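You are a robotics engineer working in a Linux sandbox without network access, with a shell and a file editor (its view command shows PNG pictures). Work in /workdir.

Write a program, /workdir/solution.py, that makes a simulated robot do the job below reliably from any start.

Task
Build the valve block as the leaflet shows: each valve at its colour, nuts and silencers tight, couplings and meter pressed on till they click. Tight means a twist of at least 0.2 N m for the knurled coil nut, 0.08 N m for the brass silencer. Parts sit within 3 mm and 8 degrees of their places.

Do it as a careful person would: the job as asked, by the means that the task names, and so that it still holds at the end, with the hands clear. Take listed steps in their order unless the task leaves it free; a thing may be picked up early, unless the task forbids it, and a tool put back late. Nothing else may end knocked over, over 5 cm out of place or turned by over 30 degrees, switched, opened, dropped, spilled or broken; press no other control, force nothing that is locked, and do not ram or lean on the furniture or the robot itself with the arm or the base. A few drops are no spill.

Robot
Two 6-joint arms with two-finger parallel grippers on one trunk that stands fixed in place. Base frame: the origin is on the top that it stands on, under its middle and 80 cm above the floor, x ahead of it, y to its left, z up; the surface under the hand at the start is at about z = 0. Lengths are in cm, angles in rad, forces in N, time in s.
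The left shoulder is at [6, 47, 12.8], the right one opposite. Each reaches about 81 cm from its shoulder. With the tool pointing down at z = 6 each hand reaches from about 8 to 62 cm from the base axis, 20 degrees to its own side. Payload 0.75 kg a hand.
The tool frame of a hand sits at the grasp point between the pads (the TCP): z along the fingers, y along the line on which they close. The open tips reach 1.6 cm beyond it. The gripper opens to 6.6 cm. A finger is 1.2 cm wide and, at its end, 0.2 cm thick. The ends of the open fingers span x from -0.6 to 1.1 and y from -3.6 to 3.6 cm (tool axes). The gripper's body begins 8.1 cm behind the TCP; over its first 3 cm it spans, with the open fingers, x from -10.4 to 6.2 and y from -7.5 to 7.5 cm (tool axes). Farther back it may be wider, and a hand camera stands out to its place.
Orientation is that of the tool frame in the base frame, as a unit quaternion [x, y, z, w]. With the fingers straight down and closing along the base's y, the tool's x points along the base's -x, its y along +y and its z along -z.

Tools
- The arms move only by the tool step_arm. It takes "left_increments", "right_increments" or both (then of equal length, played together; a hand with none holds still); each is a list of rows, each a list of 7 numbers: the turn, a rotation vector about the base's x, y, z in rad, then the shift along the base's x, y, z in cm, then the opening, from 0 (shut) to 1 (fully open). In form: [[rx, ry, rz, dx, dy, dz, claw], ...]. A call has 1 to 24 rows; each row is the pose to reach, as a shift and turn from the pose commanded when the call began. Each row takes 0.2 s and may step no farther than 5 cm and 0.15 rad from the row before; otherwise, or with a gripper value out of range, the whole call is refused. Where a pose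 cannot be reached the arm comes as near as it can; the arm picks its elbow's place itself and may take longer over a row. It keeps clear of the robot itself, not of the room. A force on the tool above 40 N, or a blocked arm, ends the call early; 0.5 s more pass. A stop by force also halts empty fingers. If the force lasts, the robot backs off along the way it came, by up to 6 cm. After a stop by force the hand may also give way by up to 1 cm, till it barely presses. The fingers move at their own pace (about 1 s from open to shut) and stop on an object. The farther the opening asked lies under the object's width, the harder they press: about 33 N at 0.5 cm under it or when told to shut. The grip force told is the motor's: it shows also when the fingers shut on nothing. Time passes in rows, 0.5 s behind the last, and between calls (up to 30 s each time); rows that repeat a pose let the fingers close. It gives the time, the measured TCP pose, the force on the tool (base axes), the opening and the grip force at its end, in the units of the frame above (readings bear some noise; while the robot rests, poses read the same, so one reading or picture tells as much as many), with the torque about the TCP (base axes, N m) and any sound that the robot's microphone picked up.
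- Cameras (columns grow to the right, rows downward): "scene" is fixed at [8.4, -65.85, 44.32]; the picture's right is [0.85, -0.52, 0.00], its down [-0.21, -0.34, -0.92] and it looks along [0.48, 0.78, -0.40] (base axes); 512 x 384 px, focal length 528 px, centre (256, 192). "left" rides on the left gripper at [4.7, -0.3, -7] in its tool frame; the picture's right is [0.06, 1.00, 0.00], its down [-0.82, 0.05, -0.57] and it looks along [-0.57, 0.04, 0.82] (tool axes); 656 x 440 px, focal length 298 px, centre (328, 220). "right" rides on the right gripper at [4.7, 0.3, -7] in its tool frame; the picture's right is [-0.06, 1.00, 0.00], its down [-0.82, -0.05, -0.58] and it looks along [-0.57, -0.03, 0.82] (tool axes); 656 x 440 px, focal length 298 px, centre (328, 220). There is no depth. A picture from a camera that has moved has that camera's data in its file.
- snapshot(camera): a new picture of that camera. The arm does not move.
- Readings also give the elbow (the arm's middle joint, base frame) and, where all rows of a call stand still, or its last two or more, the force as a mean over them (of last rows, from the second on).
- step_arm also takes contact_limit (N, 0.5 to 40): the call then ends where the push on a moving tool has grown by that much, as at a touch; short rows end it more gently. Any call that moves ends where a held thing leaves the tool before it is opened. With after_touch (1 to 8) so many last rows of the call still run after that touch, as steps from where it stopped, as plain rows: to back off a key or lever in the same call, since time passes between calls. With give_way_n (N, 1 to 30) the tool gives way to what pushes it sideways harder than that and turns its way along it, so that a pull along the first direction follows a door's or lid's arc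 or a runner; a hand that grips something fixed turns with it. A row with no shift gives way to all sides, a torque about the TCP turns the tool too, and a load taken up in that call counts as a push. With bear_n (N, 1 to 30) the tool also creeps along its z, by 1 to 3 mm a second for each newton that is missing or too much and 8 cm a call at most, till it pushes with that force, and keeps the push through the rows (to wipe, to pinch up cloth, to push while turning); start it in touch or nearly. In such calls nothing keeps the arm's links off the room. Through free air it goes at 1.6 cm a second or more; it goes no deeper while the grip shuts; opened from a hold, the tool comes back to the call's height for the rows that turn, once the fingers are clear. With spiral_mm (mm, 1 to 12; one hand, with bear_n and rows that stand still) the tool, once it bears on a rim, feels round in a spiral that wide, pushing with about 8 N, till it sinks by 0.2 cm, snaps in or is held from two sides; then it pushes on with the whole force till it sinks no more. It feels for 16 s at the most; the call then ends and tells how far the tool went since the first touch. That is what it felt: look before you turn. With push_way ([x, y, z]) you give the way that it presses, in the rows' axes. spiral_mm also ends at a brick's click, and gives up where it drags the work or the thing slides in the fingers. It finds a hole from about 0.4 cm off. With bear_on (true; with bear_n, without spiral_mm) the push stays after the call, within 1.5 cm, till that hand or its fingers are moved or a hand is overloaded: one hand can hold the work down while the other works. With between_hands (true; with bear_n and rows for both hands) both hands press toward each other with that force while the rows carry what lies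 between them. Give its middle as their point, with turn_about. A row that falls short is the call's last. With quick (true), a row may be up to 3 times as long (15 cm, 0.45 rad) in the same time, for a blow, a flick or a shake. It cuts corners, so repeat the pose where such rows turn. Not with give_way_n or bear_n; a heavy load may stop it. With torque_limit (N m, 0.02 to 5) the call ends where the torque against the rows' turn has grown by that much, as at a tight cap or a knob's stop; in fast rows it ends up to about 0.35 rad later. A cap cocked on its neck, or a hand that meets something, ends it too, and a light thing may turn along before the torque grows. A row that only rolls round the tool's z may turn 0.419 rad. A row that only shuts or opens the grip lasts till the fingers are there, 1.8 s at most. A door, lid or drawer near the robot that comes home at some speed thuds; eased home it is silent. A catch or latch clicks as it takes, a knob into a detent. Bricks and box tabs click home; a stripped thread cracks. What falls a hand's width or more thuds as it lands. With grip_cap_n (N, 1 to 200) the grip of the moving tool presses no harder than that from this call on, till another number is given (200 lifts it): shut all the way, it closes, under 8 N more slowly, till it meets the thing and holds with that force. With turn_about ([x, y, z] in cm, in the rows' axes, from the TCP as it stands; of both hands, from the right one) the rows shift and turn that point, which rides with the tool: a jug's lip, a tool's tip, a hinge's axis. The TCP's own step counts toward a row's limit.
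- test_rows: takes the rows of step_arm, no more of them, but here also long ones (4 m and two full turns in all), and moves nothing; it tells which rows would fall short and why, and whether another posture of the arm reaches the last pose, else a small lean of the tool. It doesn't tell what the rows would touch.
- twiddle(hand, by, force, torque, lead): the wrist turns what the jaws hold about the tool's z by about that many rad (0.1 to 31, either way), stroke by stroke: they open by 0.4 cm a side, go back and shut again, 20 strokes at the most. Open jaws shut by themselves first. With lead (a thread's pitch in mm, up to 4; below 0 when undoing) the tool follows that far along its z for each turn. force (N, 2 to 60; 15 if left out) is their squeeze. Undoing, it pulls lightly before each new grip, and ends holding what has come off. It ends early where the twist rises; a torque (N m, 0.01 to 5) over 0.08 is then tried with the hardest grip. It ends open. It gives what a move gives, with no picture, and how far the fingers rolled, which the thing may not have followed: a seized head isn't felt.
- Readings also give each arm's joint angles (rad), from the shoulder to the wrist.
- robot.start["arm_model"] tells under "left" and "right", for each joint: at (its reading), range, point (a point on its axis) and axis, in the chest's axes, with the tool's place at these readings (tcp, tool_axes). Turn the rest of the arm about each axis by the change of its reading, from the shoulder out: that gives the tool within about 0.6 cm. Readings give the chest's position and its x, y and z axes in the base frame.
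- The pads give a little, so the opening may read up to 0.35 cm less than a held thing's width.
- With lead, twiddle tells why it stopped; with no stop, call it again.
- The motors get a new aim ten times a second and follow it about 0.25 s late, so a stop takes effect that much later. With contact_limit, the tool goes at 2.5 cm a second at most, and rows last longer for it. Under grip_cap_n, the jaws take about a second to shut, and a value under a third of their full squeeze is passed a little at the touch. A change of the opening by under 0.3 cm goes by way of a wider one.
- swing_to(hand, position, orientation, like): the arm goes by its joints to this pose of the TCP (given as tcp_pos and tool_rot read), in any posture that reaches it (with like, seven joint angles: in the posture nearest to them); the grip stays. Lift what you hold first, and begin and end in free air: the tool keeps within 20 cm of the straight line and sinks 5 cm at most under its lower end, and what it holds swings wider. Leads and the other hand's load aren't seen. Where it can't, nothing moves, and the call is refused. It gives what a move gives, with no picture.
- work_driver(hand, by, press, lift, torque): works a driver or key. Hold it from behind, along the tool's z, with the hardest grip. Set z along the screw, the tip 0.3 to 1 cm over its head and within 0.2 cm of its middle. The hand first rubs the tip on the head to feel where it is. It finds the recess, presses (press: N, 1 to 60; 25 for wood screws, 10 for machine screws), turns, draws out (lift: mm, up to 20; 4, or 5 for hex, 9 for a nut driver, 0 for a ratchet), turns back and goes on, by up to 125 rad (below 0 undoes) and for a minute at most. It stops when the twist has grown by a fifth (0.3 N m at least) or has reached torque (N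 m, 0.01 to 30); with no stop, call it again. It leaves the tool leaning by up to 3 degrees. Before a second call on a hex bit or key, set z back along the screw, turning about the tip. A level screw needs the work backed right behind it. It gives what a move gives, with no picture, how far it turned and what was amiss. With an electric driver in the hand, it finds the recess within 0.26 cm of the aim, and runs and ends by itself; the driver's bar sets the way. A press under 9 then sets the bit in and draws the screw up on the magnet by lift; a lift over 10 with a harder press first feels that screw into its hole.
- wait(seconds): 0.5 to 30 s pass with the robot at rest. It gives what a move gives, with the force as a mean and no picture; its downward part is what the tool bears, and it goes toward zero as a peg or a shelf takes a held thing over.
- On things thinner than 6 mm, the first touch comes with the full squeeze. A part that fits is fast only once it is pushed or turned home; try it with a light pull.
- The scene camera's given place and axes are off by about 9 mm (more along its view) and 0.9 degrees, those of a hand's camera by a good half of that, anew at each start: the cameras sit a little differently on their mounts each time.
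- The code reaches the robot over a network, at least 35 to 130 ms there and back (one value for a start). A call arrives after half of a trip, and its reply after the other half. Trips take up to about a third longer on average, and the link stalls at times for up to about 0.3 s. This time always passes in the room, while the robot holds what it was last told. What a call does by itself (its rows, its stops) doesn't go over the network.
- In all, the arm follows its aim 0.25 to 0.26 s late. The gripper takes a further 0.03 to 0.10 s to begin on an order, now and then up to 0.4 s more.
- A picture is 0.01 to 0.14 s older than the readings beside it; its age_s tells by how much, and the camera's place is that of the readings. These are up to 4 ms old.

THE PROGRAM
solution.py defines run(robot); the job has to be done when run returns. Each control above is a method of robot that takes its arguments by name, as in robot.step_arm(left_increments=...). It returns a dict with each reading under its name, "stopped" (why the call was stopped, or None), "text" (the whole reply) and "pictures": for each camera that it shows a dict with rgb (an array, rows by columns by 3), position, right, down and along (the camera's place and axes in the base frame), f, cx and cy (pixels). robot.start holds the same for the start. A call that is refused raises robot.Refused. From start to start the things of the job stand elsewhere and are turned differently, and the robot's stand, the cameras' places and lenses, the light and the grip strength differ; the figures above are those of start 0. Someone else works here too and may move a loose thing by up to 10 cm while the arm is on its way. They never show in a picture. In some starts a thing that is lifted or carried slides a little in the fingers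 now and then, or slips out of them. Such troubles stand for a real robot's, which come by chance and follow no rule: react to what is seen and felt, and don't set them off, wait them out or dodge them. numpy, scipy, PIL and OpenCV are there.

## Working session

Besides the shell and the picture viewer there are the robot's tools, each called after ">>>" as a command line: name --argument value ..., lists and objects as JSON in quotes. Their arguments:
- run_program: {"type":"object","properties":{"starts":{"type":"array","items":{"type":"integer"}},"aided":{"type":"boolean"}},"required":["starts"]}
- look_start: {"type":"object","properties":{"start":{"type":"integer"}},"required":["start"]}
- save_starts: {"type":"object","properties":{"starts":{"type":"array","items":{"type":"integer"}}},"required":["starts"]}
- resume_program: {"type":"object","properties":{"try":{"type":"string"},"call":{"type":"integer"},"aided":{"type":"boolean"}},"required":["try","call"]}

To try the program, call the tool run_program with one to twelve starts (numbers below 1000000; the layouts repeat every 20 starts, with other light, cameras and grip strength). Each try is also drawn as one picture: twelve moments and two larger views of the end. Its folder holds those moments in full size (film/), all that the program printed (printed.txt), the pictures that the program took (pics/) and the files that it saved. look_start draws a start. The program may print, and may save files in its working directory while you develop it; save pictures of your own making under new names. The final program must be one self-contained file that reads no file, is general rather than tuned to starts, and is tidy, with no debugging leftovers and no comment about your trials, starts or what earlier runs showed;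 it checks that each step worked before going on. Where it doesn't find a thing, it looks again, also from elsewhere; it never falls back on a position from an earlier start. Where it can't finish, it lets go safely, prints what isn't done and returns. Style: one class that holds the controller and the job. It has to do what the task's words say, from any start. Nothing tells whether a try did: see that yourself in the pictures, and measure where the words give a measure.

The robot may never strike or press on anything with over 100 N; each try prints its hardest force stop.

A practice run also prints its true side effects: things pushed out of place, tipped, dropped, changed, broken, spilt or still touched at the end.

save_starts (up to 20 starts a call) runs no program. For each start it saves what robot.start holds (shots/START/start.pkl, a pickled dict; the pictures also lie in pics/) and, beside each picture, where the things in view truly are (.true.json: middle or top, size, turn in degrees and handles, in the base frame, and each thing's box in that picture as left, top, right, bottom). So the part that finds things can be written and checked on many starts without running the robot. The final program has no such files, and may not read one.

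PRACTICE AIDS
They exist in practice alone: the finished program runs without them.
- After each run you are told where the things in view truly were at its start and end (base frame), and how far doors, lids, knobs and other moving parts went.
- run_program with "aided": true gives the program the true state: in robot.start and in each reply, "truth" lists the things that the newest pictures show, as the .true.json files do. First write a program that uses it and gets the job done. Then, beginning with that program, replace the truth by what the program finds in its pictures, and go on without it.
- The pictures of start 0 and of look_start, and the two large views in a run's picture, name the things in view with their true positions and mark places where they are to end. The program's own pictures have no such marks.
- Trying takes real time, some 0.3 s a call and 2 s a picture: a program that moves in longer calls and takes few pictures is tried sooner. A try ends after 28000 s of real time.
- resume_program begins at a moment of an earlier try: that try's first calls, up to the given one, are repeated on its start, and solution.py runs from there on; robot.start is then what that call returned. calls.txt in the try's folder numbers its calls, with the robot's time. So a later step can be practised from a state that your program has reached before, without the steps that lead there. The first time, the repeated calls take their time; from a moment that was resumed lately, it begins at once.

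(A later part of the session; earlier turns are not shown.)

```bash
cd /workdir; cat src/c_arm.py src/d_models.py
```

```text
# ---------------------------------------------------------------- arm kinematics

JOINTS = [0, 1, 3, 4, 5, 6]
WRIST = np.array([0.0, 0.0, -20.0])   # in tool axes
REACH, EASY_REACH = 60.1, 58.8   # from the shoulder to the wrist, with the elbow still a little bent


def arm_of(start, name):
    """The joint axes of an arm, from the robot's own description."""
    model = start["arm_model"][name]
    chest = pose(Rotation.from_matrix(np.transpose(start["chest axes"])).as_matrix(), start["chest position"])
    axes = np.array(model["axis"], float)[JOINTS] @ chest[:3, :3].T
    tool = pose(Rotation.from_matrix(np.transpose(model["tool_axes"])).as_matrix(), model["tcp"])
    return SimpleNamespace(home=np.array(model["at"])[JOINTS], limits=np.array(model["range"])[JOINTS],
                           axes=axes / norm(axes, axis=1)[:, None], tool=chest @ tool,
                           points=apply(chest, np.array(model["point"])[JOINTS]))


def forward(arm, angles):
    """The tool's pose and the twist of the tool for each radian of each joint."""
    frame, axes, points = np.eye(4), [], []
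    for axis, point, angle in zip(arm.axes, arm.points, angles - arm.home):
        axes.append(frame[:3, :3] @ axis)
        points.append(apply(frame, point))
        turn = cv2.Rodrigues(axis * angle)[0]
        frame = frame @ pose(turn, point - turn @ point)
    frame = frame @ arm.tool
    return frame, np.c_[axes, np.cross(axes, frame[:3, 3] - points)].T


def inverse(arm, frame, angles):
    """The joint angles for a pose, nearest to the given ones; None where there are none."""
    for _ in range(40):
        now, jacobian = forward(arm, angles)
        error = twist(now, frame)
        if np.abs(error).max() < 1e-4:
            return angles
        step = np.linalg.lstsq(jacobian, error, rcond=None)[0]
        angles = angles + step * min(1, 0.5 / np.abs(step).max())
    return None


def wrist_offset(arm, tool):
    return apply(tool, WRIST) - arm.points[1]


def stretch(arm, tool):
    return norm(wrist_offset(arm, tool))


def posture(arm, tool):
    """The joint angles for a pose with the elbow up; None where it is out of reach."""
    wrist, home = wrist_offset(arm, tool), wrist_offset(arm, arm.tool)
    if norm(wrist) > REACH:
        return None
    seed = arm.home.copy()
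    seed[0] += np.arctan2(np.cross(home, wrist)[2], home[:2] @ wrist[:2]) * arm.axes[0, 2]
    turned, jacobian = forward(arm, seed)
    seed[5] += twist(turned, tool)[:3] @ jacobian[:3, 5]
    return inverse(arm, tool, seed)


# ---------------------------------------------------------------- the things of the job

TIPS, PADS = 1.55, 1.0   # where the fingers end and where they hold, along the tool's z
FULL_OPENING = 6.6


def corners_of(model):
    return np.vstack([shape.points for shape in model])


def box(x0, x1, y0, y1, z0, z1, **looks):
    return body(rectangle(x0, x1, y0, y1, z0), rectangle(x0, x1, y0, y1, z1), **looks)


def cylinder(radius, z0, z1, x=0.0, y=0.0, corners=28, **looks):
    return body(ring(radius, z0, x, y, corners), ring(radius, z1, x, y, corners), **looks)


def bore(radius, height, x=0.0, tint="dark"):
    """Both mouths of a hole that runs through a part."""
    return [face(ring(radius, height, x), tint), face(ring(radius, 0, x)[::-1], tint)]


def fingers(width):
    """The two fingers in tool axes."""
    wedge = [[0.89, -0.01, 1.53], [-0.1, -0.01, 1.53], [0.89, 0.16, 1.53], [-0.1, 0.16, 1.53],
             [-2.53, 0.68, -5.07], [2.57, 0.68, -5.07], [2.18, 3.17, -5.07], [-0.73, 3.17, -5.07]]
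    knuckle = [ring(0.8, y, 2.27, -4.97, 12)[:, [0, 2, 1]] for y in (0.4, 2.9)]
    root = [[x, y, z] for x, z in ((2.6, -5), (-2.4, -4.6), (2.6, -6), (-2.4, -7)) for y in (0.6, 3.6)]
    return [body((np.array(points) + [0, width / 2, 0]) * [1, side, 1], tint="dark", weight=weight)
            for side in (-1, 1) for points, weight in ((wedge, 1), (np.vstack(knuckle), 0), (root, 0))]


def solid(model, extra=np.zeros((0, 3))):
    """The bodies of a model, merged for measuring gaps."""
    bodies = [shape for shape in model if shape.planes is not None]
    return SimpleNamespace(points=np.vstack([corners_of(bodies), extra]), planes=np.vstack([shape.planes for shape in bodies]),
                           firsts=np.cumsum([0] + [len(shape.planes) for shape in bodies[:-1]]))


@cache
def gripper(width):
    """Fingers, camera and housing as a solid in tool axes."""
    model = fingers(width)
    edges = [np.linspace(wedge.points[:4], wedge.points[[5, 4, 6, 7]], 10).reshape(-1, 3) for wedge in model[::3]]
    edges += [np.linspace((x, -7.5, -8.1), (x, 7.5, -8.1), 8) for x in (-10.4, 6.2)]
    camera = placed([box(-2.1, 2.1, -2.1, 2.1, -2.3, 0)], pose((0, -35 * DEG, 0), (4.7, 0, -7)))
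    return solid(model + camera + [box(-10.4, 6.2, -7.5, 7.5, -11.1, -8.1)], np.vstack(edges))


def gap(moving, frame, fixed):
    """About how far a solid at this pose is from another; below zero where they overlap."""
    def distance(points, other):
        return np.maximum.reduceat(other.planes[:, :3] @ points.T + other.planes[:, 3:], other.firsts).min()

    return min(distance(apply(frame, moving.points), fixed), distance(apply(inv(frame), fixed.points), moving))


def plate(height, tint):
    """The shape that gaskets and valves share; x points to the dowel hole."""
    corners = [(1.7, 1.25), (-1.7, 1.25), (-1.7, -1.25), (1.7, -1.25)]
    rim = np.vstack([ring(0.35, 0, x, y, 16)[np.arange(4 * k, 4 * k + 5) % 16] for k, (x, y) in enumerate(corners)])
    return [body(rim, rim + UP * height, tint=tint), *bore(0.425, height), *bore(0.27, height, 1.36)]


def valve(tint):
    button = body(*(ring(0.4, x, 0.9)[:, ::-1] for x in (-2.05, -2.3)), tint="dark", weight=0.3)
    return plate(2.6, tint) + [button]


def kind_of(name, hue, model, width, tips, steady, torque=0.0, pitch=0.0, **marks):
    """A kind of part.

    The finger tips hold it at `tips` above its foot. Let go at a tilt of up to `steady` degrees, it drops
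    back on its foot. A threaded part has the torque that makes it tight and the pitch of its thread.
    """
    corners = corners_of(model)
    marks = {"round": True, "keyed": False, "clicks": False, "spins": (0,), **marks}
    return SimpleNamespace(name=name, hue=hue, model=model, width=width, tips=tips, steady=steady * DEG, torque=torque,
                           pitch=pitch, corners=corners, middle=UP * corners[:, 2].max() / 2, solid=solid(model),
                           painted=corners_of([shape for shape in model if shape.tint == hue] or model), **marks)


COLOUR_PLACES = {"blue": 6.0, "red": -6.0, "yellow": 0.0}
GASKET = kind_of("gasket", "green", plate(0.6, "green"), 3.2, -0.15, 50, round=False, keyed=True)
VALVES = {tint: kind_of(tint + " valve", tint, valve(tint), 3.2, 0.9, 35, round=False, keyed=True) for tint in COLOUR_PLACES}
COIL = kind_of("coil", "grey", [cylinder(1.49, 0.03, 2.57), face(ring(1.47, 2.58), weight=0.3),
                                face(ring(1.47, 0.02)[::-1], weight=0.3), *bore(0.425, 2.58)], 3.0, 0.9, 42)
NUT = kind_of("nut", "grey", [cylinder(1.28, 0.48, 1.44, weight=0.5), cylinder(0.83, 0, 0.48, weight=0.5),
                              face(ring(1.265, 1.45)), face(ring(1.27, 0.48)[::-1], weight=0.3),
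                              face(ring(0.83, 0)[::-1], weight=0.5), *bore(0.425, 1.45, tint="any")],
              2.6, 0.45, 42, torque=0.2, pitch=0.125)
COUPLING = kind_of("coupling", "blue", [cylinder(0.79, 1.5, 2.57, tint="blue"), cylinder(0.75, 0, 1.5, weight=0.2),
                                        *bore(0.29, 2.58)], 1.55, 1.0, 20, clicks=True)
SILENCER = kind_of("silencer", "brass", [body(ring(0.83, 0.9), ring(0.635, 2.8), ring(0.54, 2.95), tint="brass"),
                                         cylinder(0.93, 0, 0.9, corners=6, tint="brass"),
                                         face(ring(0.93, 0.9, corners=6), weight=0.3)],
                   1.6, 1.2, 22, torque=0.08, pitch=0.09, spins=(0, 20, 40))
METER = kind_of("meter", "grey", [cylinder(1.98, 1.4, 3.28, tint="dark"), cylinder(0.95, 0, 1.4, tint="brass", weight=0.5),
                                  face(ring(1.83, 3.29), "light", 2)], 3.95, 1.7, 15, keyed=True, clicks=True)

# The leaflet's steps in their order: the kind, the place of its foot, and the top of the peg that it goes over.
STUD_TOP, DOWEL_TOP, NIPPLE_TOP, PORT_TOP = 7.02, 1.16, 1.42, 0.81
Seat = namedtuple("Seat", "kind place peg")
SEATS = [*(Seat(GASKET, (0, y, 0), STUD_TOP) for y in COLOUR_PLACES.values()),
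         *(Seat(VALVES[tint], (0, y, 0.6), STUD_TOP) for tint, y in COLOUR_PLACES.items()),
         *(Seat(COIL, (0, y, 3.2), STUD_TOP) for y in COLOUR_PLACES.values()),
         *(Seat(NUT, (0, y, 5.8), STUD_TOP) for y in COLOUR_PLACES.values()),
         *(Seat(COUPLING, (-4.6, y, 0.3), NIPPLE_TOP) for y in COLOUR_PLACES.values()),
         *(Seat(SILENCER, (x, -11.8, 0), PORT_TOP) for x in (1.1, -4.1)),
         Seat(METER, (-1.5, 11.8, 0.3), NIPPLE_TOP)]

# What parts may rest on, as x0, x1, y0, y1 and the height of the top.
BLOCK, RACK = (-5.98, 2.98, -13.94, 13.94, 0), (9.8, 14.4, 9.5, 29.5, -1.5)
MAT, BOARD, TABLE = (-10.5, 15.5, -30, 30, -2.2), (-11.2, 32, -70, 41, -3.1), (-99, 99, -99, 99, -4.5)
MARK_X = -2.8


def outside(surface, points):
    x, y = np.transpose(points)[:2]
    return np.max([surface[0] - x, x - surface[1], surface[2] - y, y - surface[3]], 0)


def manifold():
    """The base of the valve block. Its frame, on the top face at the middle stud, is the job's frame."""
    model = [box(*BLOCK, -2.12, weight=0.05), face(rectangle(*BLOCK), weight=0.2)]
    for tint, y in COLOUR_PLACES.items():
        model += [face(rectangle(MARK_X - 0.25, MARK_X + 0.25, y - 1.5, y + 1.5, 0.01), tint),
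                  face(rectangle(-1.93, -0.39, y - 2.1, y + 2.1, -6.01)[:, ::-1], tint),
                  body(ring(0.39, 0, 0, y), ring(0.39, STUD_TOP - 0.1, 0, y), ring(0.29, STUD_TOP, 0, y), weight=0.5),
                  cylinder(0.24, 0, DOWEL_TOP, 1.4, y, weight=0.5)]
    for kind, (x, y, _), peg in SEATS:
        if kind.clicks:
            model += [cylinder(0.69, 0, 0.3, x, y, 6, tint="brass"),
                      body(ring(0.32, 0.3, x, y), ring(0.32, 1.21, x, y), ring(0.21, peg, x, y), tint="brass")]
        elif kind is SILENCER:
            model.append(cylinder(0.385, 0, peg, x, y, tint="brass"))
    return model
```

```bash
cd /workdir; cat src/e_find.py
```

```text
# ---------------------------------------------------------------- finding things

def colour_map(image, tint):
    """How surely each pixel has a colour, from 0 to 1."""
    red, green, blue = np.moveaxis(image / (image.sum(2, keepdims=True) + 30), 2, 0)
    excess = {"red": (red - green - 0.15) / 0.1, "yellow": (np.minimum(red, green) - blue - 0.14) / 0.1,
              "blue": (blue - red - 0.1) / 0.1, "green": (green - red - 0.08) / 0.08}
    return excess[tint].clip(0, 1)


def find_manifold(view, camera, model):
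    """Fits the manifold wherever a red, a yellow and a blue patch lie in a row, as its marks do."""
    patches = {}
    for tint in COLOUR_PLACES:
        pixels = (colour_map(view.image, tint) > 0.4) & ~view.hidden
        _, _, sizes, middles = cv2.connectedComponentsWithStats(pixels.astype(np.uint8))
        patches[tint] = middles[(sizes[:, 4] > 20) & (sizes[:, 4] < 2500)]
    guesses = []
    for ends in ((red, blue) for red in patches["red"] for blue in patches["blue"]):
        rays = np.c_[(ends - view.centre) / view.focal, np.ones(2)] @ camera[:3, :3].T
        rays /= -rays[:, 2:]
        row = rays[1] - rays[0]
        middle = camera[:3, 3] + rays.mean(0) * (COLOUR_PLACES["blue"] - COLOUR_PLACES["red"]) / norm(row)
        gaps = norm(patches["yellow"] - project(view, apply(inv(camera), middle)), axis=1)
        if -2 < middle[2] < 10 and np.any(gaps < 0.12 * norm(ends[1] - ends[0])):
            marks = at(*middle, np.arctan2(row[1], row[0]) - np.pi / 2)
            guesses += [marks @ pose((0, lean, 0)) @ offset
                        for offset in (at(-MARK_X), at(6, 0, 1.1)) for lean in (0, -4 * DEG, 4 * DEG)]
    for guess in guesses:
        found = fit([(view, inv(camera), view.hidden)], model, guess, [0.1] * 3 + [3] * 3, (14, 8, 4, 2))
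        if found.score > 0.75 and found.count > 200:
            return found.pose
    return None


HUES = {"grey": (0, 0, 0.075), "green": (-0.21, 0.147, 0.16), "red": (0.45, 0.027, 0.25),
        "yellow": (0.092, 0.343, 0.15), "blue": (-0.17, -0.23, 0.22), "brass": (0.15, 0.17, 0.09),
        "bench": (0.058, 0.072, 0.075)}


def in_sight(view, points):
    """The pixels of those points that a view shows."""
    seen = apply(inv(view.camera), points)
    pixels = project(view, seen).round().astype(int)
    pixels = pixels[(seen[:, 2] > 1) & np.all((pixels >= 0) & (pixels < view.image.shape[1::-1]), 1)]
    return pixels[~view.hidden[pixels[:, 1], pixels[:, 0]]]


def colours_at(view, points):
    columns, rows = in_sight(view, points).T
    return view.image[rows, columns]


def likeness(view, hue, pixels):
    """How surely these pixels have a hue, from 0 to 1."""
    colours = cv2.remap(view.image, pixels.astype(np.float32), None, cv2.INTER_LINEAR) / view.hand.white
    shares = -np.diff(colours, axis=2) / (colours.sum(2, keepdims=True) + 15)
    return np.clip(2.2 * (1 - np.hypot(*(shares[..., k] - HUES[hue][k] for k in (0, 1))) / HUES[hue][2]), 0, 1)


def spots(views, kind, scene, middle, size):
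    """The places on the bench where the views show a patch of a kind's hue and size, best first."""
    cell, sums, corners = 0.2, 0, kind.painted
    level = MAT[4] - 0.3 + (corners[:, 2].max() + corners[:, 2].mean()) / 2
    x, y = np.meshgrid(*(np.arange(-side / 2, side / 2, cell) for side in size), indexing="ij")
    grid = np.dstack([x + middle[0], y + middle[1], np.full(x.shape, level)]).astype(np.float32)
    for view in views:
        known = [shape for shape in scene if kind.hue in ("grey", shape.tint)]
        clear = ~(view.hidden | silhouette(view, known, inv(view.camera), 4))
        seen = cv2.transform(grid, inv(view.camera)[:3])
        pixels = project(view, seen).astype(np.float32)
        weight = cv2.remap(clear.astype(np.float32), pixels, None, cv2.INTER_NEAREST) / np.sum(seen ** 2, 2) ** 3
        sums = sums + np.array([likeness(view, kind.hue, pixels) * weight, weight])
    share = sums[0] / np.maximum(sums[1], 1e-20)
    radius = norm(corners[:, :2], axis=1).max() / cell
    response = cv2.GaussianBlur(share, (0, 0), 0.6 * radius) - cv2.GaussianBlur(share, (0, 0), 1.5 * radius)
    peaks = (response == cv2.dilate(response, np.ones((2 * int(radius) + 1,) * 2))) & (response > 0.22)
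    return grid[peaks][np.argsort(-response[peaks])].astype(float)


def attitudes(kind):
    """The turns in which a kind may lie: first the likely ones, then the rest."""
    def turned(count, *tilts):
        return [at(yaw=yaw) @ pose(np.array(tilt) * DEG) for tilt in tilts for yaw in np.arange(count) * 2 * np.pi / count]

    if not kind.round:
        return turned(24, (0, 0, 0)), turned(20, (90, 0, 0), (-90, 0, 0), (0, 90, 0), (0, -90, 0))
    standing = [at(yaw=yaw * DEG) for yaw in kind.spins]
    return standing, turned(8, (0, 22, 0)) + turned(20, (0, 50, 0), (0, 90, 0)) + turned(1, (0, 180, 0))


def foot_of(kind, frame):
    return apply(frame, kind.corners)[:, 2].min()


def rested(view, kind, frame, level):
    """Slides a part along the line of sight till it rests on a level."""
    ray = apply(frame, kind.middle) - view.camera[:3, 3]
    return at(*ray * (level - foot_of(kind, frame)) / ray[2]) @ frame


def snapped(view, kind, frame, span):
    """Shifts a part across the picture, by up to span, to where it meets the most edges; gives their share too."""
    seen = inv(view.camera) @ frame
    edges = outline(view, kind.model, seen, view.hidden)
    if len(edges.points) < 12:
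        return 0.0, frame
    scale = view.focal / apply(seen, kind.middle)[2]
    shifts = np.mgrid[-span:span:11j, -span:span:11j].reshape(2, -1).T
    pixels = project(view, apply(seen, edges.points[::2]))[:, None] + shifts * scale
    inner, outer = (cv2.remap(view.image, (pixels + side * edges.normals[::2, None]).astype(np.float32), None,
                              cv2.INTER_LINEAR, borderMode=cv2.BORDER_REPLICATE) for side in (-1.5, 1.5))
    strength = edge_strength(inner - outer, edges.tints[::2]).clip(0)
    shares = edges.weights[::2] @ (strength / (strength + 12)) / edges.weights[::2].sum()
    return shares.max(), at(*view.camera[:3, :2] @ shifts[shares.argmax()]) @ frame


def merit_of(view, kind, found):
    """Rates a fit by its edges, and by the kind's hue lying inside its outline and not round it."""
    seen = inv(view.camera) @ found.pose
    scale = view.focal / apply(seen, kind.middle)[2]
    steps = np.arange(-36, 37) * scale / 10
    pixels = (np.dstack(np.meshgrid(steps, steps)) + project(view, apply(seen, kind.middle))).astype(np.float32)
    patch = SimpleNamespace(image=pixels, focal=view.focal * 10 / scale, centre=(view.centre - pixels[0, 0]) * 10 / scale)
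    clear = cv2.remap((~view.hidden).astype(np.float32), pixels, None, cv2.INTER_NEAREST)
    hue = likeness(view, kind.hue, pixels) * clear
    inside = silhouette(patch, [face(kind.painted)], seen)
    around = silhouette(patch, kind.model, seen, 5) & ~silhouette(patch, kind.model, seen, 1)
    filled = hue[inside].sum() / (clear[inside].sum() + 1)
    spilt = hue[around].sum() / (hue[inside].sum() + 1)
    return found.score * min(1, 0.2 + filled) / (1 + 5 * spilt)


def fit_resting(view, kind, guess, level, reaches):
    """Fits a part that rests on a level."""
    guess = rested(view, kind, guess, level)
    found = fit([(view, inv(view.camera), view.hidden)], kind.model, guess, [0.06, 0.06, 0.2, 0.3, 0.3, 0.006],
                reaches, axes=pose(guess[:3, :3].T, kind.middle))
    found.level, found.merit = level, merit_of(view, kind, found)
    return found


def identify(view, kind, spot, levels, thorough=True):
    """The best fit of a kind at a spot. Other attitudes are tried where the upright one leaves doubt."""
    reach = round(view.focal / norm(spot - view.camera[:3, 3]) * 0.15) + 2
    patch = at(z=-(kind.painted[:, 2].max() + kind.painted[:, 2].min()) / 2)

    def best_of(guesses, span, keep):
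        starts = [(*snapped(view, kind, rested(view, kind, guess, level), span), level) for guess, level in guesses]
        starts = sorted(starts, key=lambda start: -start[0])[:keep]
        fits = sorted((fit_resting(view, kind, guess, level, (reach, 3)) for _, guess, level in starts),
                      key=lambda found: -found.merit)
        return max((fit_resting(view, kind, found.pose, found.level, (3, 2)) for found in fits[:3]),
                   key=lambda found: found.merit)

    def polished(best):
        for _ in range(3):
            middle = at(*apply(best.pose, kind.middle))
            nudges = [pose(step * 13 * DEG) for step in np.r_[np.eye(3), -np.eye(3), np.zeros((1, 3))]]
            other = best_of([(middle @ nudge @ inv(middle) @ best.pose, level) for nudge in nudges for level in levels], 0.3, 5)
            if other.merit < best.merit + 0.02:
                break
            best = other
        return best

    likely, unlikely = ([(at(*spot) @ turn @ patch, level) for turn in turns for level in levels] for turns in attitudes(kind))
    best = best_of(likely, 0.45, 6)
    if thorough and best.merit < 0.85:
        best = polished(best)
    if thorough and best.merit < 0.7:
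        other = polished(best_of(unlikely, 0.6, 12))
        if other.merit > best.merit + 0.04:
            best = other
    return best
```

```bash
cd /workdir; cat src/f_job.py
```

```text
# ---------------------------------------------------------------- the controller and the job

PLAY = np.array([0.3, 1.5, 0.5, 0.4, 0.45, 0.4]) * DEG   # command that a joint's friction takes up when it turns back
CLEAR = 8.8   # the height at which the hand and its load pass over everything
STANDOFF = 5.5   # how far the hand stays back for a close look at a part
STROKE = 2.85   # how far the wrist rolls to either side to turn a threaded part
IDLE_TORQUE = 0.035   # the share of the wrist's own friction in its torque reading

# Where the hands look at the bench from: x, y to the hand's own side, and the pitch in degrees.
SURVEYS = [[(20, 28, 0), (31, 32, 0), (41, 30, 12), (38, 12, 15), (29, 10, 0), (19, 9, 0)],
           [(14, 20, -12), (24, 44, 0), (36, 42, 10), (34, 22, 0), (33, 4, 22), (24, 3, 0), (15, 8, -10)]]
# How the hands look at the manifold to calibrate: yaw, pitch and roll in degrees, and the distance.
CALIBRATION = [(0, 0, 0, 24), (0, 28, 0, 23), (0, 10, -25, 26), (-55, 0, 0, 23), (-100, 28, 0, 28),
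               (-25, 15, 0, 27), (20, 15, -10, 25), (-75, 15, 0, 26)]


class Setback(Exception):
    """A step didn't work out, so the part has to be looked for again."""


class ValveBlockJob:
    """Calibrates both arms on the manifold, then fetches, fits and checks one part after the other."""

    def __init__(self, robot):
        self.robot = robot
        self.reply = robot.start
        self.base = np.eye(4)   # the robot's base in the manifold's frame
        self.bench = np.eye(4)   # the mat and what is round it, in the robot's base frame
        self.scene = manifold()   # with the parts that are on it
        self.seats = list(SEATS)   # those that are still to be filled
        self.loose = []   # the parts on the bench, in the robot's base frame
        self.ruled_out = []   # the places on the bench that have proved to be no part or no free spot
        self.clicked = False
        self.hands = [self.new_hand("left", 1), self.new_hand("right", -1)]

    def new_hand(self, name, side):
        start = self.robot.start
        arm = arm_of(start, name)
        tool = self.read_pose(name)
        angles = inverse(arm, tool, arm.home)
        mount = inv(tool) @ self.camera_pose(start["pictures"][name])
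        return SimpleNamespace(name=name, side=side, arm=arm, angles=angles, aim=angles, slack=np.zeros(6),
                               opening=FULL_OPENING, mount=mount, camera=mount, white=np.ones(3), errors=np.zeros(12),
                               sightings=[], held=None, parked=False)

    def note(self, *things):
        pass

    # ------------------------------------------------------------ readings

    def read_pose(self, name):
        return pose(Rotation.from_quat(self.reply[name + "_tool_rot"]).as_matrix(), self.reply[name + "_tcp_pos"])

    @staticmethod
    def camera_pose(picture):
        axes = np.transpose([picture["right"], picture["down"], picture["along"]])
        return pose(Rotation.from_matrix(axes).as_matrix(), picture["position"])

    def width(self, hand):
        return self.reply[hand.name + "_grip_width"]

    def twisting(self, hand):
        """The torque about the vertical against a hand that screws something down."""
        return self.reply[hand.name + "_moment"][2]

    def note_pose(self, hand, tool, near):
        angles = inverse(hand.arm, tool, near)
        angles = near if angles is None else angles
        hand.slack = (hand.slack - (angles - hand.angles)).clip(-PLAY / 2, PLAY / 2)
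        hand.angles = angles

    def tool(self, hand, angles=None):
        """Where the hand truly is, in the manifold's frame."""
        angles = hand.angles if angles is None else angles
        return self.base @ forward(hand.arm, angles + hand.errors[:6])[0] @ pose(hand.errors[6:9], hand.errors[9:])

    def angles_for(self, hand, tool):
        """The readings at which the hand has this pose, or None if it can't take it."""
        angles = posture(hand.arm, inv(self.base) @ tool @ inv(pose(hand.errors[6:9], hand.errors[9:])))
        if angles is None:
            return None
        angles = wrapped(angles - hand.errors[:6])
        return angles if np.all(np.abs(angles - hand.arm.limits.mean(1)) < np.ptp(hand.arm.limits, 1) / 2 - 0.06) else None

    # ------------------------------------------------------------ moving

    def step(self, hand, rows, **options):
        """Plays twists of the commanded pose; tells whether all of them ran."""
        rows = [[*map(float, row), hand.opening / FULL_OPENING] for row in rows]
        self.reply = self.robot.step_arm(**{hand.name + "_increments": rows}, **options)
        self.note_pose(hand, self.read_pose(hand.name), np.array(self.reply[hand.name + "_joint angles"])[JOINTS])
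        self.clicked |= "snap" in str(self.reply.get("heard"))
        ran = not self.reply["stopped"] and "out of reach" not in self.reply["text"]
        if not ran:
            hand.aim, hand.slack = hand.angles, np.zeros(6)
        if hand.held and ("left the tool" in str(self.reply["stopped"]) or self.width(hand) < hand.held.width - 0.8):
            hand.held, self.loose = None, []
            raise Setback("it slipped out of the fingers")
        return ran

    def play(self, hand, aims, **options):
        """Commands these joint angles row by row; tells whether all rows ran."""
        for first in range(0, len(aims), 24):
            part = aims[first:first + 24]
            start = forward(hand.arm, hand.aim)[0]
            hand.slack, hand.aim = hand.slack + part[-1] - hand.aim, part[-1]
            if not self.step(hand, [twist(start, forward(hand.arm, aim)[0]) for aim in part], **options):
                return False
        return True

    def rows_to(self, hand, start, end, pace):
        """Eases from one set of joint angles to another, by at most pace cm a row."""
        span = twist(forward(hand.arm, start)[0], forward(hand.arm, end)[0])
        turn = max(norm(span[:3]), np.abs(end - start).max())
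        count = int(np.ceil(max(norm(span[3:]) / pace, turn / min(0.125, 0.05 * pace), 0.3) * 1.1 + 0.6))
        while True:
            shares = np.cumsum(np.minimum(np.minimum(np.arange(1, count + 1), np.arange(count, 0, -1)), 2.5))
            aims = [start + (end - start) * share / shares[-1] for share in shares]
            frames = [forward(hand.arm, aim)[0] for aim in [start] + aims]
            steps = np.array([twist(a, b) for a, b in zip(frames, frames[1:])])
            if norm(steps[:, :3], axis=1).max() < 0.14 and norm(steps[:, 3:], axis=1).max() < 4.7:
                return aims
            count += 1

    def move(self, hand, *goals, pace=4.0, **options):
        """Moves through joint readings; a joint that turns back first takes up its play."""
        aims, lead, slack = [], hand.aim - hand.angles, hand.slack
        for start, goal in zip([hand.angles, *goals], goals):
            needed = np.where(np.abs(goal - start) > 0.04 * DEG, np.sign(goal - start) * 0.45 * PLAY, slack)
            lead, slack = lead + needed - slack, needed
            aims += self.rows_to(hand, start + lead, goal + lead, pace)
        return self.play(hand, aims, **options)

    @staticmethod
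    def shouldered(hand, angles, height):
        """These angles, with the hand lifted by the shoulder alone, which doesn't make it sway."""
        return angles + np.eye(6)[1] * height / forward(hand.arm, angles)[1][5, 1]

    def reading_for(self, hand, tool):
        angles = self.angles_for(hand, tool)
        if angles is None:
            raise Setback("the hand can't take the pose")
        return angles

    def settle(self, hand, tool, across=0.15, along=0.15, tries=4):
        """Corrects the hand's pose till it is near enough; tells whether it got there."""
        goal = self.reading_for(hand, tool)
        for left in range(tries, -1, -1):
            error = twist(self.tool(hand), tool)
            if norm(error[3:5]) < across and abs(error[5]) < along and norm(error[:3]) < 1.2 * DEG:
                return True
            change = goal - hand.angles
            if not left or not self.move(hand, hand.angles + np.where(np.abs(change) > 0.1 * DEG, 0.8 * change, 0)):
                return False

    def drawn_in(self, hand, tool):
        """The nearest pose toward the shoulder that the hand takes with ease."""
        for _ in range(60):
            wrist = self.base[:3, :3] @ wrist_offset(hand.arm, inv(self.base) @ tool)
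            if norm(wrist) < EASY_REACH:
                break
            tool = at(*-0.3 * wrist[:2] / norm(wrist[:2])) @ tool
        return tool

    @staticmethod
    def lowest(hand, tool):
        points = gripper(FULL_OPENING).points
        if hand.held:
            points = np.vstack([points, apply(hand.held.pose, hand.held.kind.corners)])
        return apply(tool, points)[:, 2].min()

    def overhead(self, hand, tool):
        return self.drawn_in(hand, raised(tool, max(0, CLEAR - self.lowest(hand, tool))))

    def lift(self, hand, height):
        """Takes the hand straight up."""
        tool, steps = self.tool(hand), np.linspace(0, height, int(height / 2.5) + 2)[1:]
        goals = [self.angles_for(hand, raised(tool, step)) for step in steps if step > 1.2]
        self.move(hand, self.shouldered(hand, hand.angles, 1.0), *(goal for goal in goals if goal is not None), pace=2)

    def travel(self, hand, tool):
        """Goes up, across and down to a pose, with the other hand out of the way."""
        for other in self.hands:
            if other is not hand and not other.parked:
                self.park(other)
        hand.parked = False
        self.cross_to(hand, tool)

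    def cross_to(self, hand, tool):
        now, goals = self.tool(hand), [self.reading_for(hand, tool)]
        span = twist(now, tool)
        if norm(span[3:5]) > 2 or norm(span[:3]) > 20 * DEG:
            up, over = (self.reading_for(hand, self.overhead(hand, end)) for end in (now, tool))
            halfway = (up + over) / 2
            sag = CLEAR - self.lowest(hand, self.tool(hand, halfway))
            goals = [up, *([self.shouldered(hand, halfway, sag + 0.5)] if sag > 0.5 else []), over, *goals]
        distinct = [goal for goal, after in zip(goals, goals[1:]) if min(norm(goal - after), norm(goal - hand.angles)) > 0.01]
        if not self.move(hand, *distinct, goals[-1]):
            raise Setback("the arm was stopped on its way")

    def park(self, hand):
        self.cross_to(hand, self.base @ pointing((22, 38 * hand.side, 25)))
        hand.parked = True

    def set_fingers(self, hand, opening, rows=1):
        hand.opening = min(opening, FULL_OPENING)
        self.step(hand, np.zeros((rows, 6)))

    def bear(self, hand, force, rows=np.zeros((8, 6)), **options):
        """Pushes the hand along its fingers with a force."""
        self.step(hand, rows, bear_n=force, **options)
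        hand.aim, hand.slack = hand.angles, np.zeros(6)

    @staticmethod
    def rolled(hand):
        """How far the last joint is told to roll, clockwise as seen from behind the hand."""
        return -hand.side * hand.aim[5]

    def roll(self, hand, by, pace, still=0, **options):
        """Rolls the last joint alone, by pace rad a row; tells whether it got there."""
        shares = [*np.linspace(0, 1, int(abs(by) / pace) + 2)[1:], *[1] * still]
        return self.play(hand, [hand.aim - np.eye(6)[5] * hand.side * by * share for share in shares], **options)

    # ------------------------------------------------------------ seeing

    def look(self, hand):
        """A picture of the hand's camera, taken at rest."""
        for _ in range(4):
            before = forward(hand.arm, hand.angles)[0]
            picture = self.robot.snapshot(camera=hand.name)["pictures"][hand.name]
            tool = self.camera_pose(picture) @ inv(hand.mount)
            self.note_pose(hand, tool, hand.angles)
            if norm(tool[:3, 3] - before[:3, 3]) < 0.13:
                break
        view = SimpleNamespace(image=cv2.GaussianBlur(picture["rgb"].astype(np.float32), (0, 0), 0.7),
                               focal=picture["f"], centre=np.array([picture["cx"], picture["cy"]]) - 0.5,
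                               hand=hand, angles=hand.angles, width=self.width(hand), greys=np.zeros((0, 3)))
        self.frame_view(view)
        return view

    def frame_view(self, view):
        view.tool = self.tool(view.hand, view.angles)
        view.camera = view.tool @ view.hand.camera
        view.hidden = silhouette(view, fingers(view.width), inv(view.hand.camera), 4)

    def calibrate_camera(self, hand, views):
        """Finds the camera's true place on the hand from the fingers, which alone stay sharp in a mean of views."""
        mean = SimpleNamespace(**{**vars(views[0]), "image": np.mean([view.image for view in views], 0)})
        fits = [fit([(mean, inv(hand.mount), None)], fingers(mean.width), np.eye(4), [0.5 * DEG] * 3 + [0.4] * 3,
                    (30, 15, 8, 4, 2), at(x, 0, z)) for x in (-0.6, 0, 0.6) for z in (-0.8, 0, 0.8)]
        hand.camera = inv(max(fits, key=lambda found: found.score).pose) @ hand.mount

    def calibrate_arms(self):
        """Fits the base's place and each arm's errors to all sightings of the manifold."""
        spread = np.r_[0.15 * DEG, 0.15 * DEG, 1, 30, 30, 30, np.tile([2 * DEG] * 6 + [0.3 * DEG] * 3 + [0.06] * 3, 2)]
        noise = np.array([0.25 * DEG] * 3 + [0.08] * 3)
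        for tolerance in (100, 30, 8, 4, 4):
            level = np.r_[np.cross(UP, self.base[:3, 2])[:2], np.zeros(4)]
            information = np.diag(spread ** -2.0)
            pull = -information @ np.r_[level, self.hands[0].errors, self.hands[1].errors]
            for index, hand in enumerate(self.hands):
                for angles, seen in hand.sightings:
                    tool = self.tool(hand, angles)
                    slope = np.zeros((6, 30))
                    slope[:, :6] = np.eye(6)
                    slope[3:, :3] = np.cross(np.eye(3), tool[:3, 3]).T
                    joints = np.kron(np.eye(2), self.base[:3, :3]) @ forward(hand.arm, angles + hand.errors[:6])[1]
                    slope[:, 6 + 12 * index:18 + 12 * index] = np.c_[joints, np.kron(np.eye(2), tool[:3, :3])]
                    slope, miss = slope / noise[:, None], twist(tool, seen) / noise
                    trust = 1 / (1 + (norm(miss) / tolerance) ** 2)
                    information += trust * slope.T @ slope
                    pull += trust * slope.T @ miss
            change = np.linalg.solve(information, pull)
            self.base = pose(change[:3], change[3:6]) @ self.base
            for hand, errors in zip(self.hands, change[6:].reshape(2, 12)):
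                hand.errors = hand.errors + errors

    def sight_manifold(self, view, search=False):
        """Corrects a view's pose by the manifold in it; tells whether that could be seen."""
        block = None
        if view.hand.sightings:
            found = fit([(view, inv(view.camera), view.hidden)], self.scene, np.eye(4), [1 * DEG] * 3 + [0.5] * 3,
                        (12, 6, 3, 2))
            if found.score > 0.55 and found.count > 120:
                block = found.pose
        if block is None and search:
            block = find_manifold(view, inv(self.base) @ view.camera, self.scene)
            if block is not None:
                if not any(hand.sightings for hand in self.hands):
                    self.base = inv(at(*block[:3, 3], yaw_of(block)))
                    self.frame_view(view)
                block = self.base @ block
        if block is None:
            return False
        view.tool, view.camera = inv(block) @ view.tool, inv(block) @ view.camera
        return True

    def follow_manifold(self, view, search=False):
        """Shifts the job's frame to where a view shows the manifold, which stands loose on the mat."""
        expected = view.tool
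        if not self.sight_manifold(view, search):
            return False
        turn = twist(expected, view.tool)[2]
        self.base = at(*view.tool[:3, 3], turn) @ at(*-expected[:3, 3]) @ self.base
        return True

    def survey(self, hand, stations):
        views = []
        for x, y, pitch in stations:
            self.travel(hand, self.drawn_in(hand, self.base @ pointing((x, y * hand.side, 23), 0, pitch * DEG)))
            views.append(self.look(hand))
        return views

    def view_of(self, hand, point, yaw, pitch, roll, distance):
        """A picture with a point in its middle; the angles are in degrees and mirrored for the right hand."""
        tool = pointing((0, 0, 0), yaw * hand.side * DEG, pitch * DEG, roll * hand.side * DEG)
        tool = at(*point - apply(tool, np.array([4.7, 0, -7]) + np.array([-0.2, 0, 0.98]) * distance)) @ tool
        self.travel(hand, self.overhead(hand, raised(tool, max(0, 13.5 - tool[2, 3]))))
        return self.look(hand)

    def add_sighting(self, view):
        self.frame_view(view)
        if self.sight_manifold(view, search=True):
            view.hand.sightings.append((view.angles, view.tool))
            self.calibrate_arms()
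            view.greys = colours_at(view, [(x, y, 0) for x in (-5.5, -3.5, -1.5, 2.4) for y in (-9, -3, 3, 9)])

    def calibrate(self):
        """Finds the manifold, and by it the errors of the arms and cameras. Gives the views that it took."""
        views = []
        for stations in SURVEYS:
            for hand in self.hands:
                fresh = self.survey(hand, stations)
                views += fresh
                self.calibrate_camera(hand, [view for view in views if view.hand is hand])
                for view in fresh[::-1]:
                    self.add_sighting(view)
            if any(hand.sightings for hand in self.hands):
                break
        else:
            raise Setback("the manifold isn't in sight")
        for hand in self.hands[::-1]:
            enough = len(hand.sightings) + 5
            for stance in CALIBRATION:
                if len(hand.sightings) < enough:
                    views.append(self.view_of(hand, (-2, 0, 0), *stance))
                    self.add_sighting(views[-1])
            if len(hand.sightings) < 3:
                raise Setback(f"the {hand.name} camera doesn't show the manifold")
            greys = np.vstack([view.greys for view in views if view.hand is hand])
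            greys = greys[greys.max(1) < 235]
            hand.white = np.median(greys / greys.mean(1, keepdims=True), 0)
        self.bench = inv(self.base)
        return views
```

```bash
cd /workdir; cat src/g_stock.py
```

```text
    # ------------------------------------------------------------ the loose parts

    def levels_at(self, point):
        """The heights on which a part at this place may rest."""
        levels, on_bench = [], apply(inv(self.base @ self.bench), point)
        for surface in (BLOCK, RACK, MAT, BOARD, TABLE):
            distance = outside(surface, point if surface is BLOCK else on_bench)
            if distance < 1:
                levels.append(surface[4])
            if distance < -1.9:
                return levels

    def middle_of(self, part):
        return apply(self.base @ part.place, part.kind.middle)

    def is_taken(self, point, parts):
        return any(norm((self.middle_of(part) - point)[:2]) < 0.5 + part.kind.width / 2 for part in parts)

    def sight_part(self, view, kind, near, radius, others=(), thorough=True):
        """The best fit of a kind within a radius of a place, or None."""
        fits = [identify(view, kind, spot, self.levels_at(spot), thorough)
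                for spot in spots([view], kind, self.scene, near, [2 * radius + 6] * 2)
                if norm((spot - near)[:2]) < radius and not self.is_taken(spot, others)]
        return max(fits, key=lambda found: found.merit, default=None)

    def part_from(self, kind, found):
        """A loose part from its fit. One that nearly stands upright is taken to stand."""
        frame = found.pose
        if kind is COIL or kind is GASKET:
            frame = max(frame, frame @ pose((np.pi, 0, 0), 2 * kind.middle), key=lambda either: either[2, 2])
        stands = tilt_of(frame) < 6 * DEG
        if stands:
            frame = at(*apply(frame, kind.middle)[:2], found.level, 0 if kind is METER else yaw_of(frame))
        return SimpleNamespace(kind=kind, place=inv(self.base) @ frame, level=found.level, stands=stands, merit=found.merit)

    def clear_views(self, views, spot):
        """The views that show a spot whole, the nearest first."""
        bodies = [shape.planes for shape in self.scene if shape.planes is not None]
        views = [view for view in views if len(in_sight(view, spot + ring(1.7, 0, corners=8))) == 8
                 and not any(behind(planes, view.camera[:3, 3], spot[None])[0] for planes in bodies)]
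        return sorted(views, key=lambda view: norm(view.camera[:3, 3] - spot) ** 2 / (view.camera[2, 3] - spot[2]))

    def missing(self, kind):
        return sum(seat.kind is kind for seat in self.seats) - sum(part.kind is kind for part in self.loose)

    def take_stock(self, views):
        """Lists the loose parts that the views show."""
        for view in views:
            self.frame_view(view)
        self.loose = []
        kinds = {seat.kind.name: seat.kind for seat in self.seats}.values()
        area = apply(self.base, (35, 0, 0)), (58, 112)
        candidates = [(kind, spot, self.clear_views(views, spot)) for kind in kinds
                      for spot in spots(views, kind, self.scene, *area)
                      if not self.is_taken(spot, [other for other in self.ruled_out if other.kind is kind])]
        for rank, thorough, least in ((0, False, 0.6), (0, True, 0.52), (1, True, 0.52), (2, True, 0.35)):
            fits = [(kind, self.sight_part(view, kind, spot, 1.8, thorough=thorough)) for kind, spot, clear in candidates
                    if self.missing(kind) and not self.is_taken(spot, self.loose)
                    for view in (clear[rank:rank + 1] if least > 0.5 else clear[:rank + 1])]
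            parts = [self.part_from(kind, found) for kind, found in fits if found and found.merit > least]
            for part in sorted(parts, key=lambda part: -part.merit):
                if self.missing(part.kind) and not self.is_taken(self.middle_of(part), self.loose):
                    self.loose.append(part)

    def search(self, kind):
        """Looks over the bench, and then from other places, till no part of a kind is missing."""
        views = []
        for stations in SURVEYS:
            for hand in sorted(self.hands, key=lambda hand: hand.parked):
                hand.opening = FULL_OPENING
                views += self.survey(hand, stations)
            self.take_stock(views)
            if not self.missing(kind):
                return

    def choose(self, seat):
        """The loose part that is handiest for a seat."""
        if self.missing(seat.kind):
            self.search(seat.kind)
        shoulders = [apply(self.base, hand.arm.points[1]) for hand in self.hands_for(seat)]
        parts = [part for part in self.loose if part.kind is seat.kind]
        if not parts:
            raise Setback("it isn't in sight")
        return min(parts, key=lambda part: (part.level != BLOCK[4], norm(shoulders - self.middle_of(part), axis=1).min()))

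    def look_again(self, hand, part):
        """Fixes a part's pose from close by, or from above if it has been moved."""
        others = [other for other in self.loose if other is not part]
        middle = self.middle_of(part)
        found = self.sight_part(self.look(hand), part.kind, middle, 2.8, others)
        for yaw in (0, -60):
            if not found or found.merit < 0.34:
                hand.opening = FULL_OPENING
                found = self.sight_part(self.view_of(hand, middle, yaw, 10, 0, 26), part.kind, middle, 13, others)
        if not found or found.merit < 0.34:
            self.ruled_out.append(part)
            self.loose = others
            raise Setback("it is no longer where it was seen")
        vars(part).update(vars(self.part_from(part.kind, found)))

    # ------------------------------------------------------------ planning

    def obstacles(self, near, without=None):
        """The manifold and the loose parts round a place, as one solid."""
        model = self.scene + [shape for part in self.loose if part is not without
                              for shape in placed(part.kind.model, self.base @ part.place)]
        return solid([shape for shape in model if shape is model[0] or norm((shape.points.mean(0) - near)[:2]) < 17])

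    def ground(self):
        return solid(placed([box(*surface, -9) for surface in (MAT, BOARD, TABLE)], self.base @ self.bench))

    def strain(self, hand, tool):
        """A cost that grows toward the end of the arm's reach and with an unusual yaw of the hand."""
        distance = stretch(hand.arm, inv(self.base) @ tool)
        yaw = np.arctan2(-tool[0, 1], tool[1, 1])
        return 0.15 * max(0, distance - 55) + 0.25 * abs(wrapped(yaw + 0.3 * hand.side)) if distance < REACH else np.inf

    @staticmethod
    def crowding(room):
        """A cost for the room that is left beside the hand."""
        return 4 * max(0, 0.9 - room) ** 2 if room > -0.1 else np.inf

    @staticmethod
    def grip_on(kind, spin=0.0, pitch=0.0):
        """The tool's pose in the axes of a part that it holds. A threaded part is held on the wrist's axis."""
        ahead = 0.05 if kind.torque else 0.3
        return pointing(UP * (kind.tips + TIPS - PADS), spin, pitch) @ at(-ahead, 0, -PADS)

    def hands_for(self, seat):
        """The hands that reach a seat."""
        tool = inv(self.base) @ at(*seat.place[:2], seat.peg + 0.6) @ self.grip_on(seat.kind)
        hands = sorted(self.hands, key=lambda hand: stretch(hand.arm, tool))
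        return hands[:1] + [hand for hand in hands[1:] if stretch(hand.arm, tool) < max(EASY_REACH, stretch(hands[0].arm, tool) + 0.3)]

    def plan_seating(self, hand, seat, grip):
        """The cost of putting a part on its seat with this grip, and the part's pose there."""
        around = solid([shape for shape in self.scene if norm((shape.points.mean(0) - seat.place)[:2]) > 2])
        spin = np.arctan2(-grip[0, 1], grip[1, 1])
        best = np.inf, None
        for yaw in [0] if seat.kind.keyed else np.array([0, 30, -30, 60, -60, 90, -90]) * DEG - spin:
            goal = at(*seat.place, yaw)
            tool, hover = goal @ grip, at(*seat.place[:2], seat.peg + 0.4, yaw) @ grip
            cost = 0.5 * abs(wrapped(yaw + spin))
            if cost < best[0] and self.angles_for(hand, hover) is not None and self.angles_for(hand, tool) is not None:
                cost += self.crowding(gap(gripper(seat.kind.width + 1), raised(tool, 0.9 - min(0.9, seat.kind.tips)), around) + 0.3)
                best = min(best, (cost, goal), key=lambda option: option[0])
        return best

    def plan_grip(self, part, seat):
        """The best hand and grip for a loose part, and whether that grip takes it straight to its seat."""
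        kind, frame, able = part.kind, self.base @ part.place, self.hands_for(seat)
        level_spin = 0 if part.stands else np.arctan2(frame[2, 1], frame[2, 0])
        spins = np.arange(0, 360, 15) * DEG + level_spin if kind.round else np.arange(4) * np.pi / 2
        options = []
        for spin, pitch in product(spins, np.arange(-150, 151, 10)):
            grip = self.grip_on(kind, spin, pitch * DEG)
            tool, lengthwise = frame @ grip, not kind.round and abs(np.sin(spin)) > 0.5
            if tool[2, 2] > -np.cos(48 * DEG) or abs(tool[2, 1]) > np.sin(26 * DEG):
                continue
            for hand in self.hands:
                direct = part.stands and pitch == 0 and not lengthwise and any(hand is other for other in able)
                cost = self.strain(hand, tool @ at(z=-STANDOFF)) + self.strain(hand, tool) + 2 * abs(tool[2, 1])
                cost += (0 if direct else 3) + 0.04 * abs(pitch) + 0.6 * (pitch < 0) + 3 * lengthwise
                if not hand.parked and norm(self.tool(hand)[:3, 3] - tool[:3, 3]) < 10:
                    cost += min(0.6, norm(twist(self.tool(hand), tool)[:3]))
                options.append(SimpleNamespace(cost=cost, hand=hand, grip=grip, direct=direct,
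                                               width=kind.width + 1.1 * lengthwise))
        around, ground = self.obstacles(frame[:3, 3], part), self.ground()
        best, seatings = SimpleNamespace(cost=np.inf), {}
        for plan in sorted(options, key=lambda option: option.cost):
            if plan.cost >= best.cost:
                break
            plan.opening = min(plan.width + 2, FULL_OPENING)
            shape = gripper(plan.opening)
            too_deep = max(0, 0.05 - gap(shape, frame @ plan.grip, ground))
            plan.grip = plan.grip @ at(z=-too_deep)
            tool = frame @ plan.grip
            if too_deep > 0.45 or gap(shape, tool, ground) < -0.05:
                continue
            plan.cost += self.crowding(gap(shape, tool, around)) + 2 * too_deep
            if plan.cost >= best.cost or any(self.angles_for(plan.hand, tool @ at(z=-back)) is None for back in (0, STANDOFF)):
                continue
            if plan.direct:
                key = (plan.hand.name, kind.keyed and plan.grip.tobytes())
                if key not in seatings:
                    seatings[key] = self.plan_seating(plan.hand, seat, plan.grip)[0]
                plan.direct = seatings[key] < np.inf
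                plan.cost += min(seatings[key], 3)
            if plan.cost < best.cost:
                best = plan
        if best.cost == np.inf:
            raise Setback("no hand can get at it")
        return best

    def free_spots(self, kind, margin):
        """Places on the mat, or else on the table, where a part can be put down, each with a cost."""
        x, y = np.mgrid[-19:14:0.5, -28:28.1:1.5].reshape(2, -1)
        on_bench = np.c_[x, y, np.where(x < BOARD[0], TABLE[4], MAT[4])]
        points = apply(self.base @ self.bench, on_bench)
        edge = np.where(x < BOARD[0], outside(BOARD, on_bench) - 2.5, -outside(MAT, on_bench))
        block = np.minimum(outside(BLOCK, points), outside(RACK, on_bench)) - kind.width / 2
        others = np.min([np.full(len(x), 9.0)] + [norm((points - self.middle_of(part))[:, :2], axis=1) - part.kind.width / 2
                                                  for part in self.loose + self.ruled_out], 0) - kind.width / 2
        costs = 2 * (x < BOARD[0]) + 0.7 * sum((want + margin - room).clip(0) for want, room in ((2, edge), (1.2, block), (3, others)))
        usable = (edge > 1.3) & (block > 0.8) & (others > 1.2) & (apply(inv(self.base), points)[:, 0] > 14)
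        return points[usable], costs[usable]

    def plan_rest(self, hand, seat):
        """The pose in which to put the held part down: upright if that can be, and in reach for its seat."""
        kind, held, taker = hand.held.kind, hand.held.pose, self.hands_for(seat)[0]
        lean = np.arctan2(-held[0, 2], -held[2, 2])
        pitches = {np.clip(lean, low * DEG, high * DEG) for low, high in ((-36, 53), (-30, 47), (-20, 35), (-8, 20))}
        stances = [(pitch, 2 * abs(lean - pitch) / kind.steady) for pitch in pitches if abs(lean - pitch) <= kind.steady]
        stances += [(pitch, 12) for pitch in lean + np.array([-1, 1]) * np.pi / 2 if -38 * DEG < pitch < 54 * DEG]
        points, costs = self.free_spots(kind, 0 if abs(lean) < 45 * DEG else 1.2)
        for other, height in ((taker, 9), (hand, 7)):
            reaches = norm(apply(inv(self.base), points) + UP * (height - WRIST[2]) - other.arm.points[1], axis=1)
            costs = costs + 0.08 * (reaches - 50).clip(0) + 1.5 * (reaches - EASY_REACH).clip(0)
        spread = [index for rank, index in enumerate(np.argsort(costs)[:240]) if rank < 6 or rank % 8 == 0]
        options = []
        for (pitch, effort), yaw in product(stances, np.arange(-180, 180, 15) * DEG):
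            turn = pointing((0, 0, 0), yaw, pitch) @ held
            turn = at(*-turn[:2, 3], -foot_of(kind, turn)) @ turn
            for index in spread:
                frame = at(*points[index]) @ turn
                cost = costs[index] + effort + self.strain(hand, raised(frame @ inv(held), 4))
                options.append((cost + 2 * kind.keyed * abs(yaw_of(frame)), frame))
        ground, shape, best = self.ground(), gripper(round(hand.held.width + 1.6, 1)), (np.inf, None)
        for cost, frame in sorted(options, key=lambda option: option[0]):
            if cost >= best[0]:
                break
            tool = frame @ inv(held)
            if gap(shape, tool, ground) > -0.3 and all(self.angles_for(hand, raised(tool, up)) is not None for up in (0, 4)):
                around = self.obstacles(frame[:3, 3])
                cost += self.crowding(min(gap(shape, tool, around), gap(kind.solid, frame, around) + 0.2))
                best = min(best, (cost, frame), key=lambda option: option[0])
        if best[1] is None:
            raise Setback("there is no free spot for it")
        return best[1]
```

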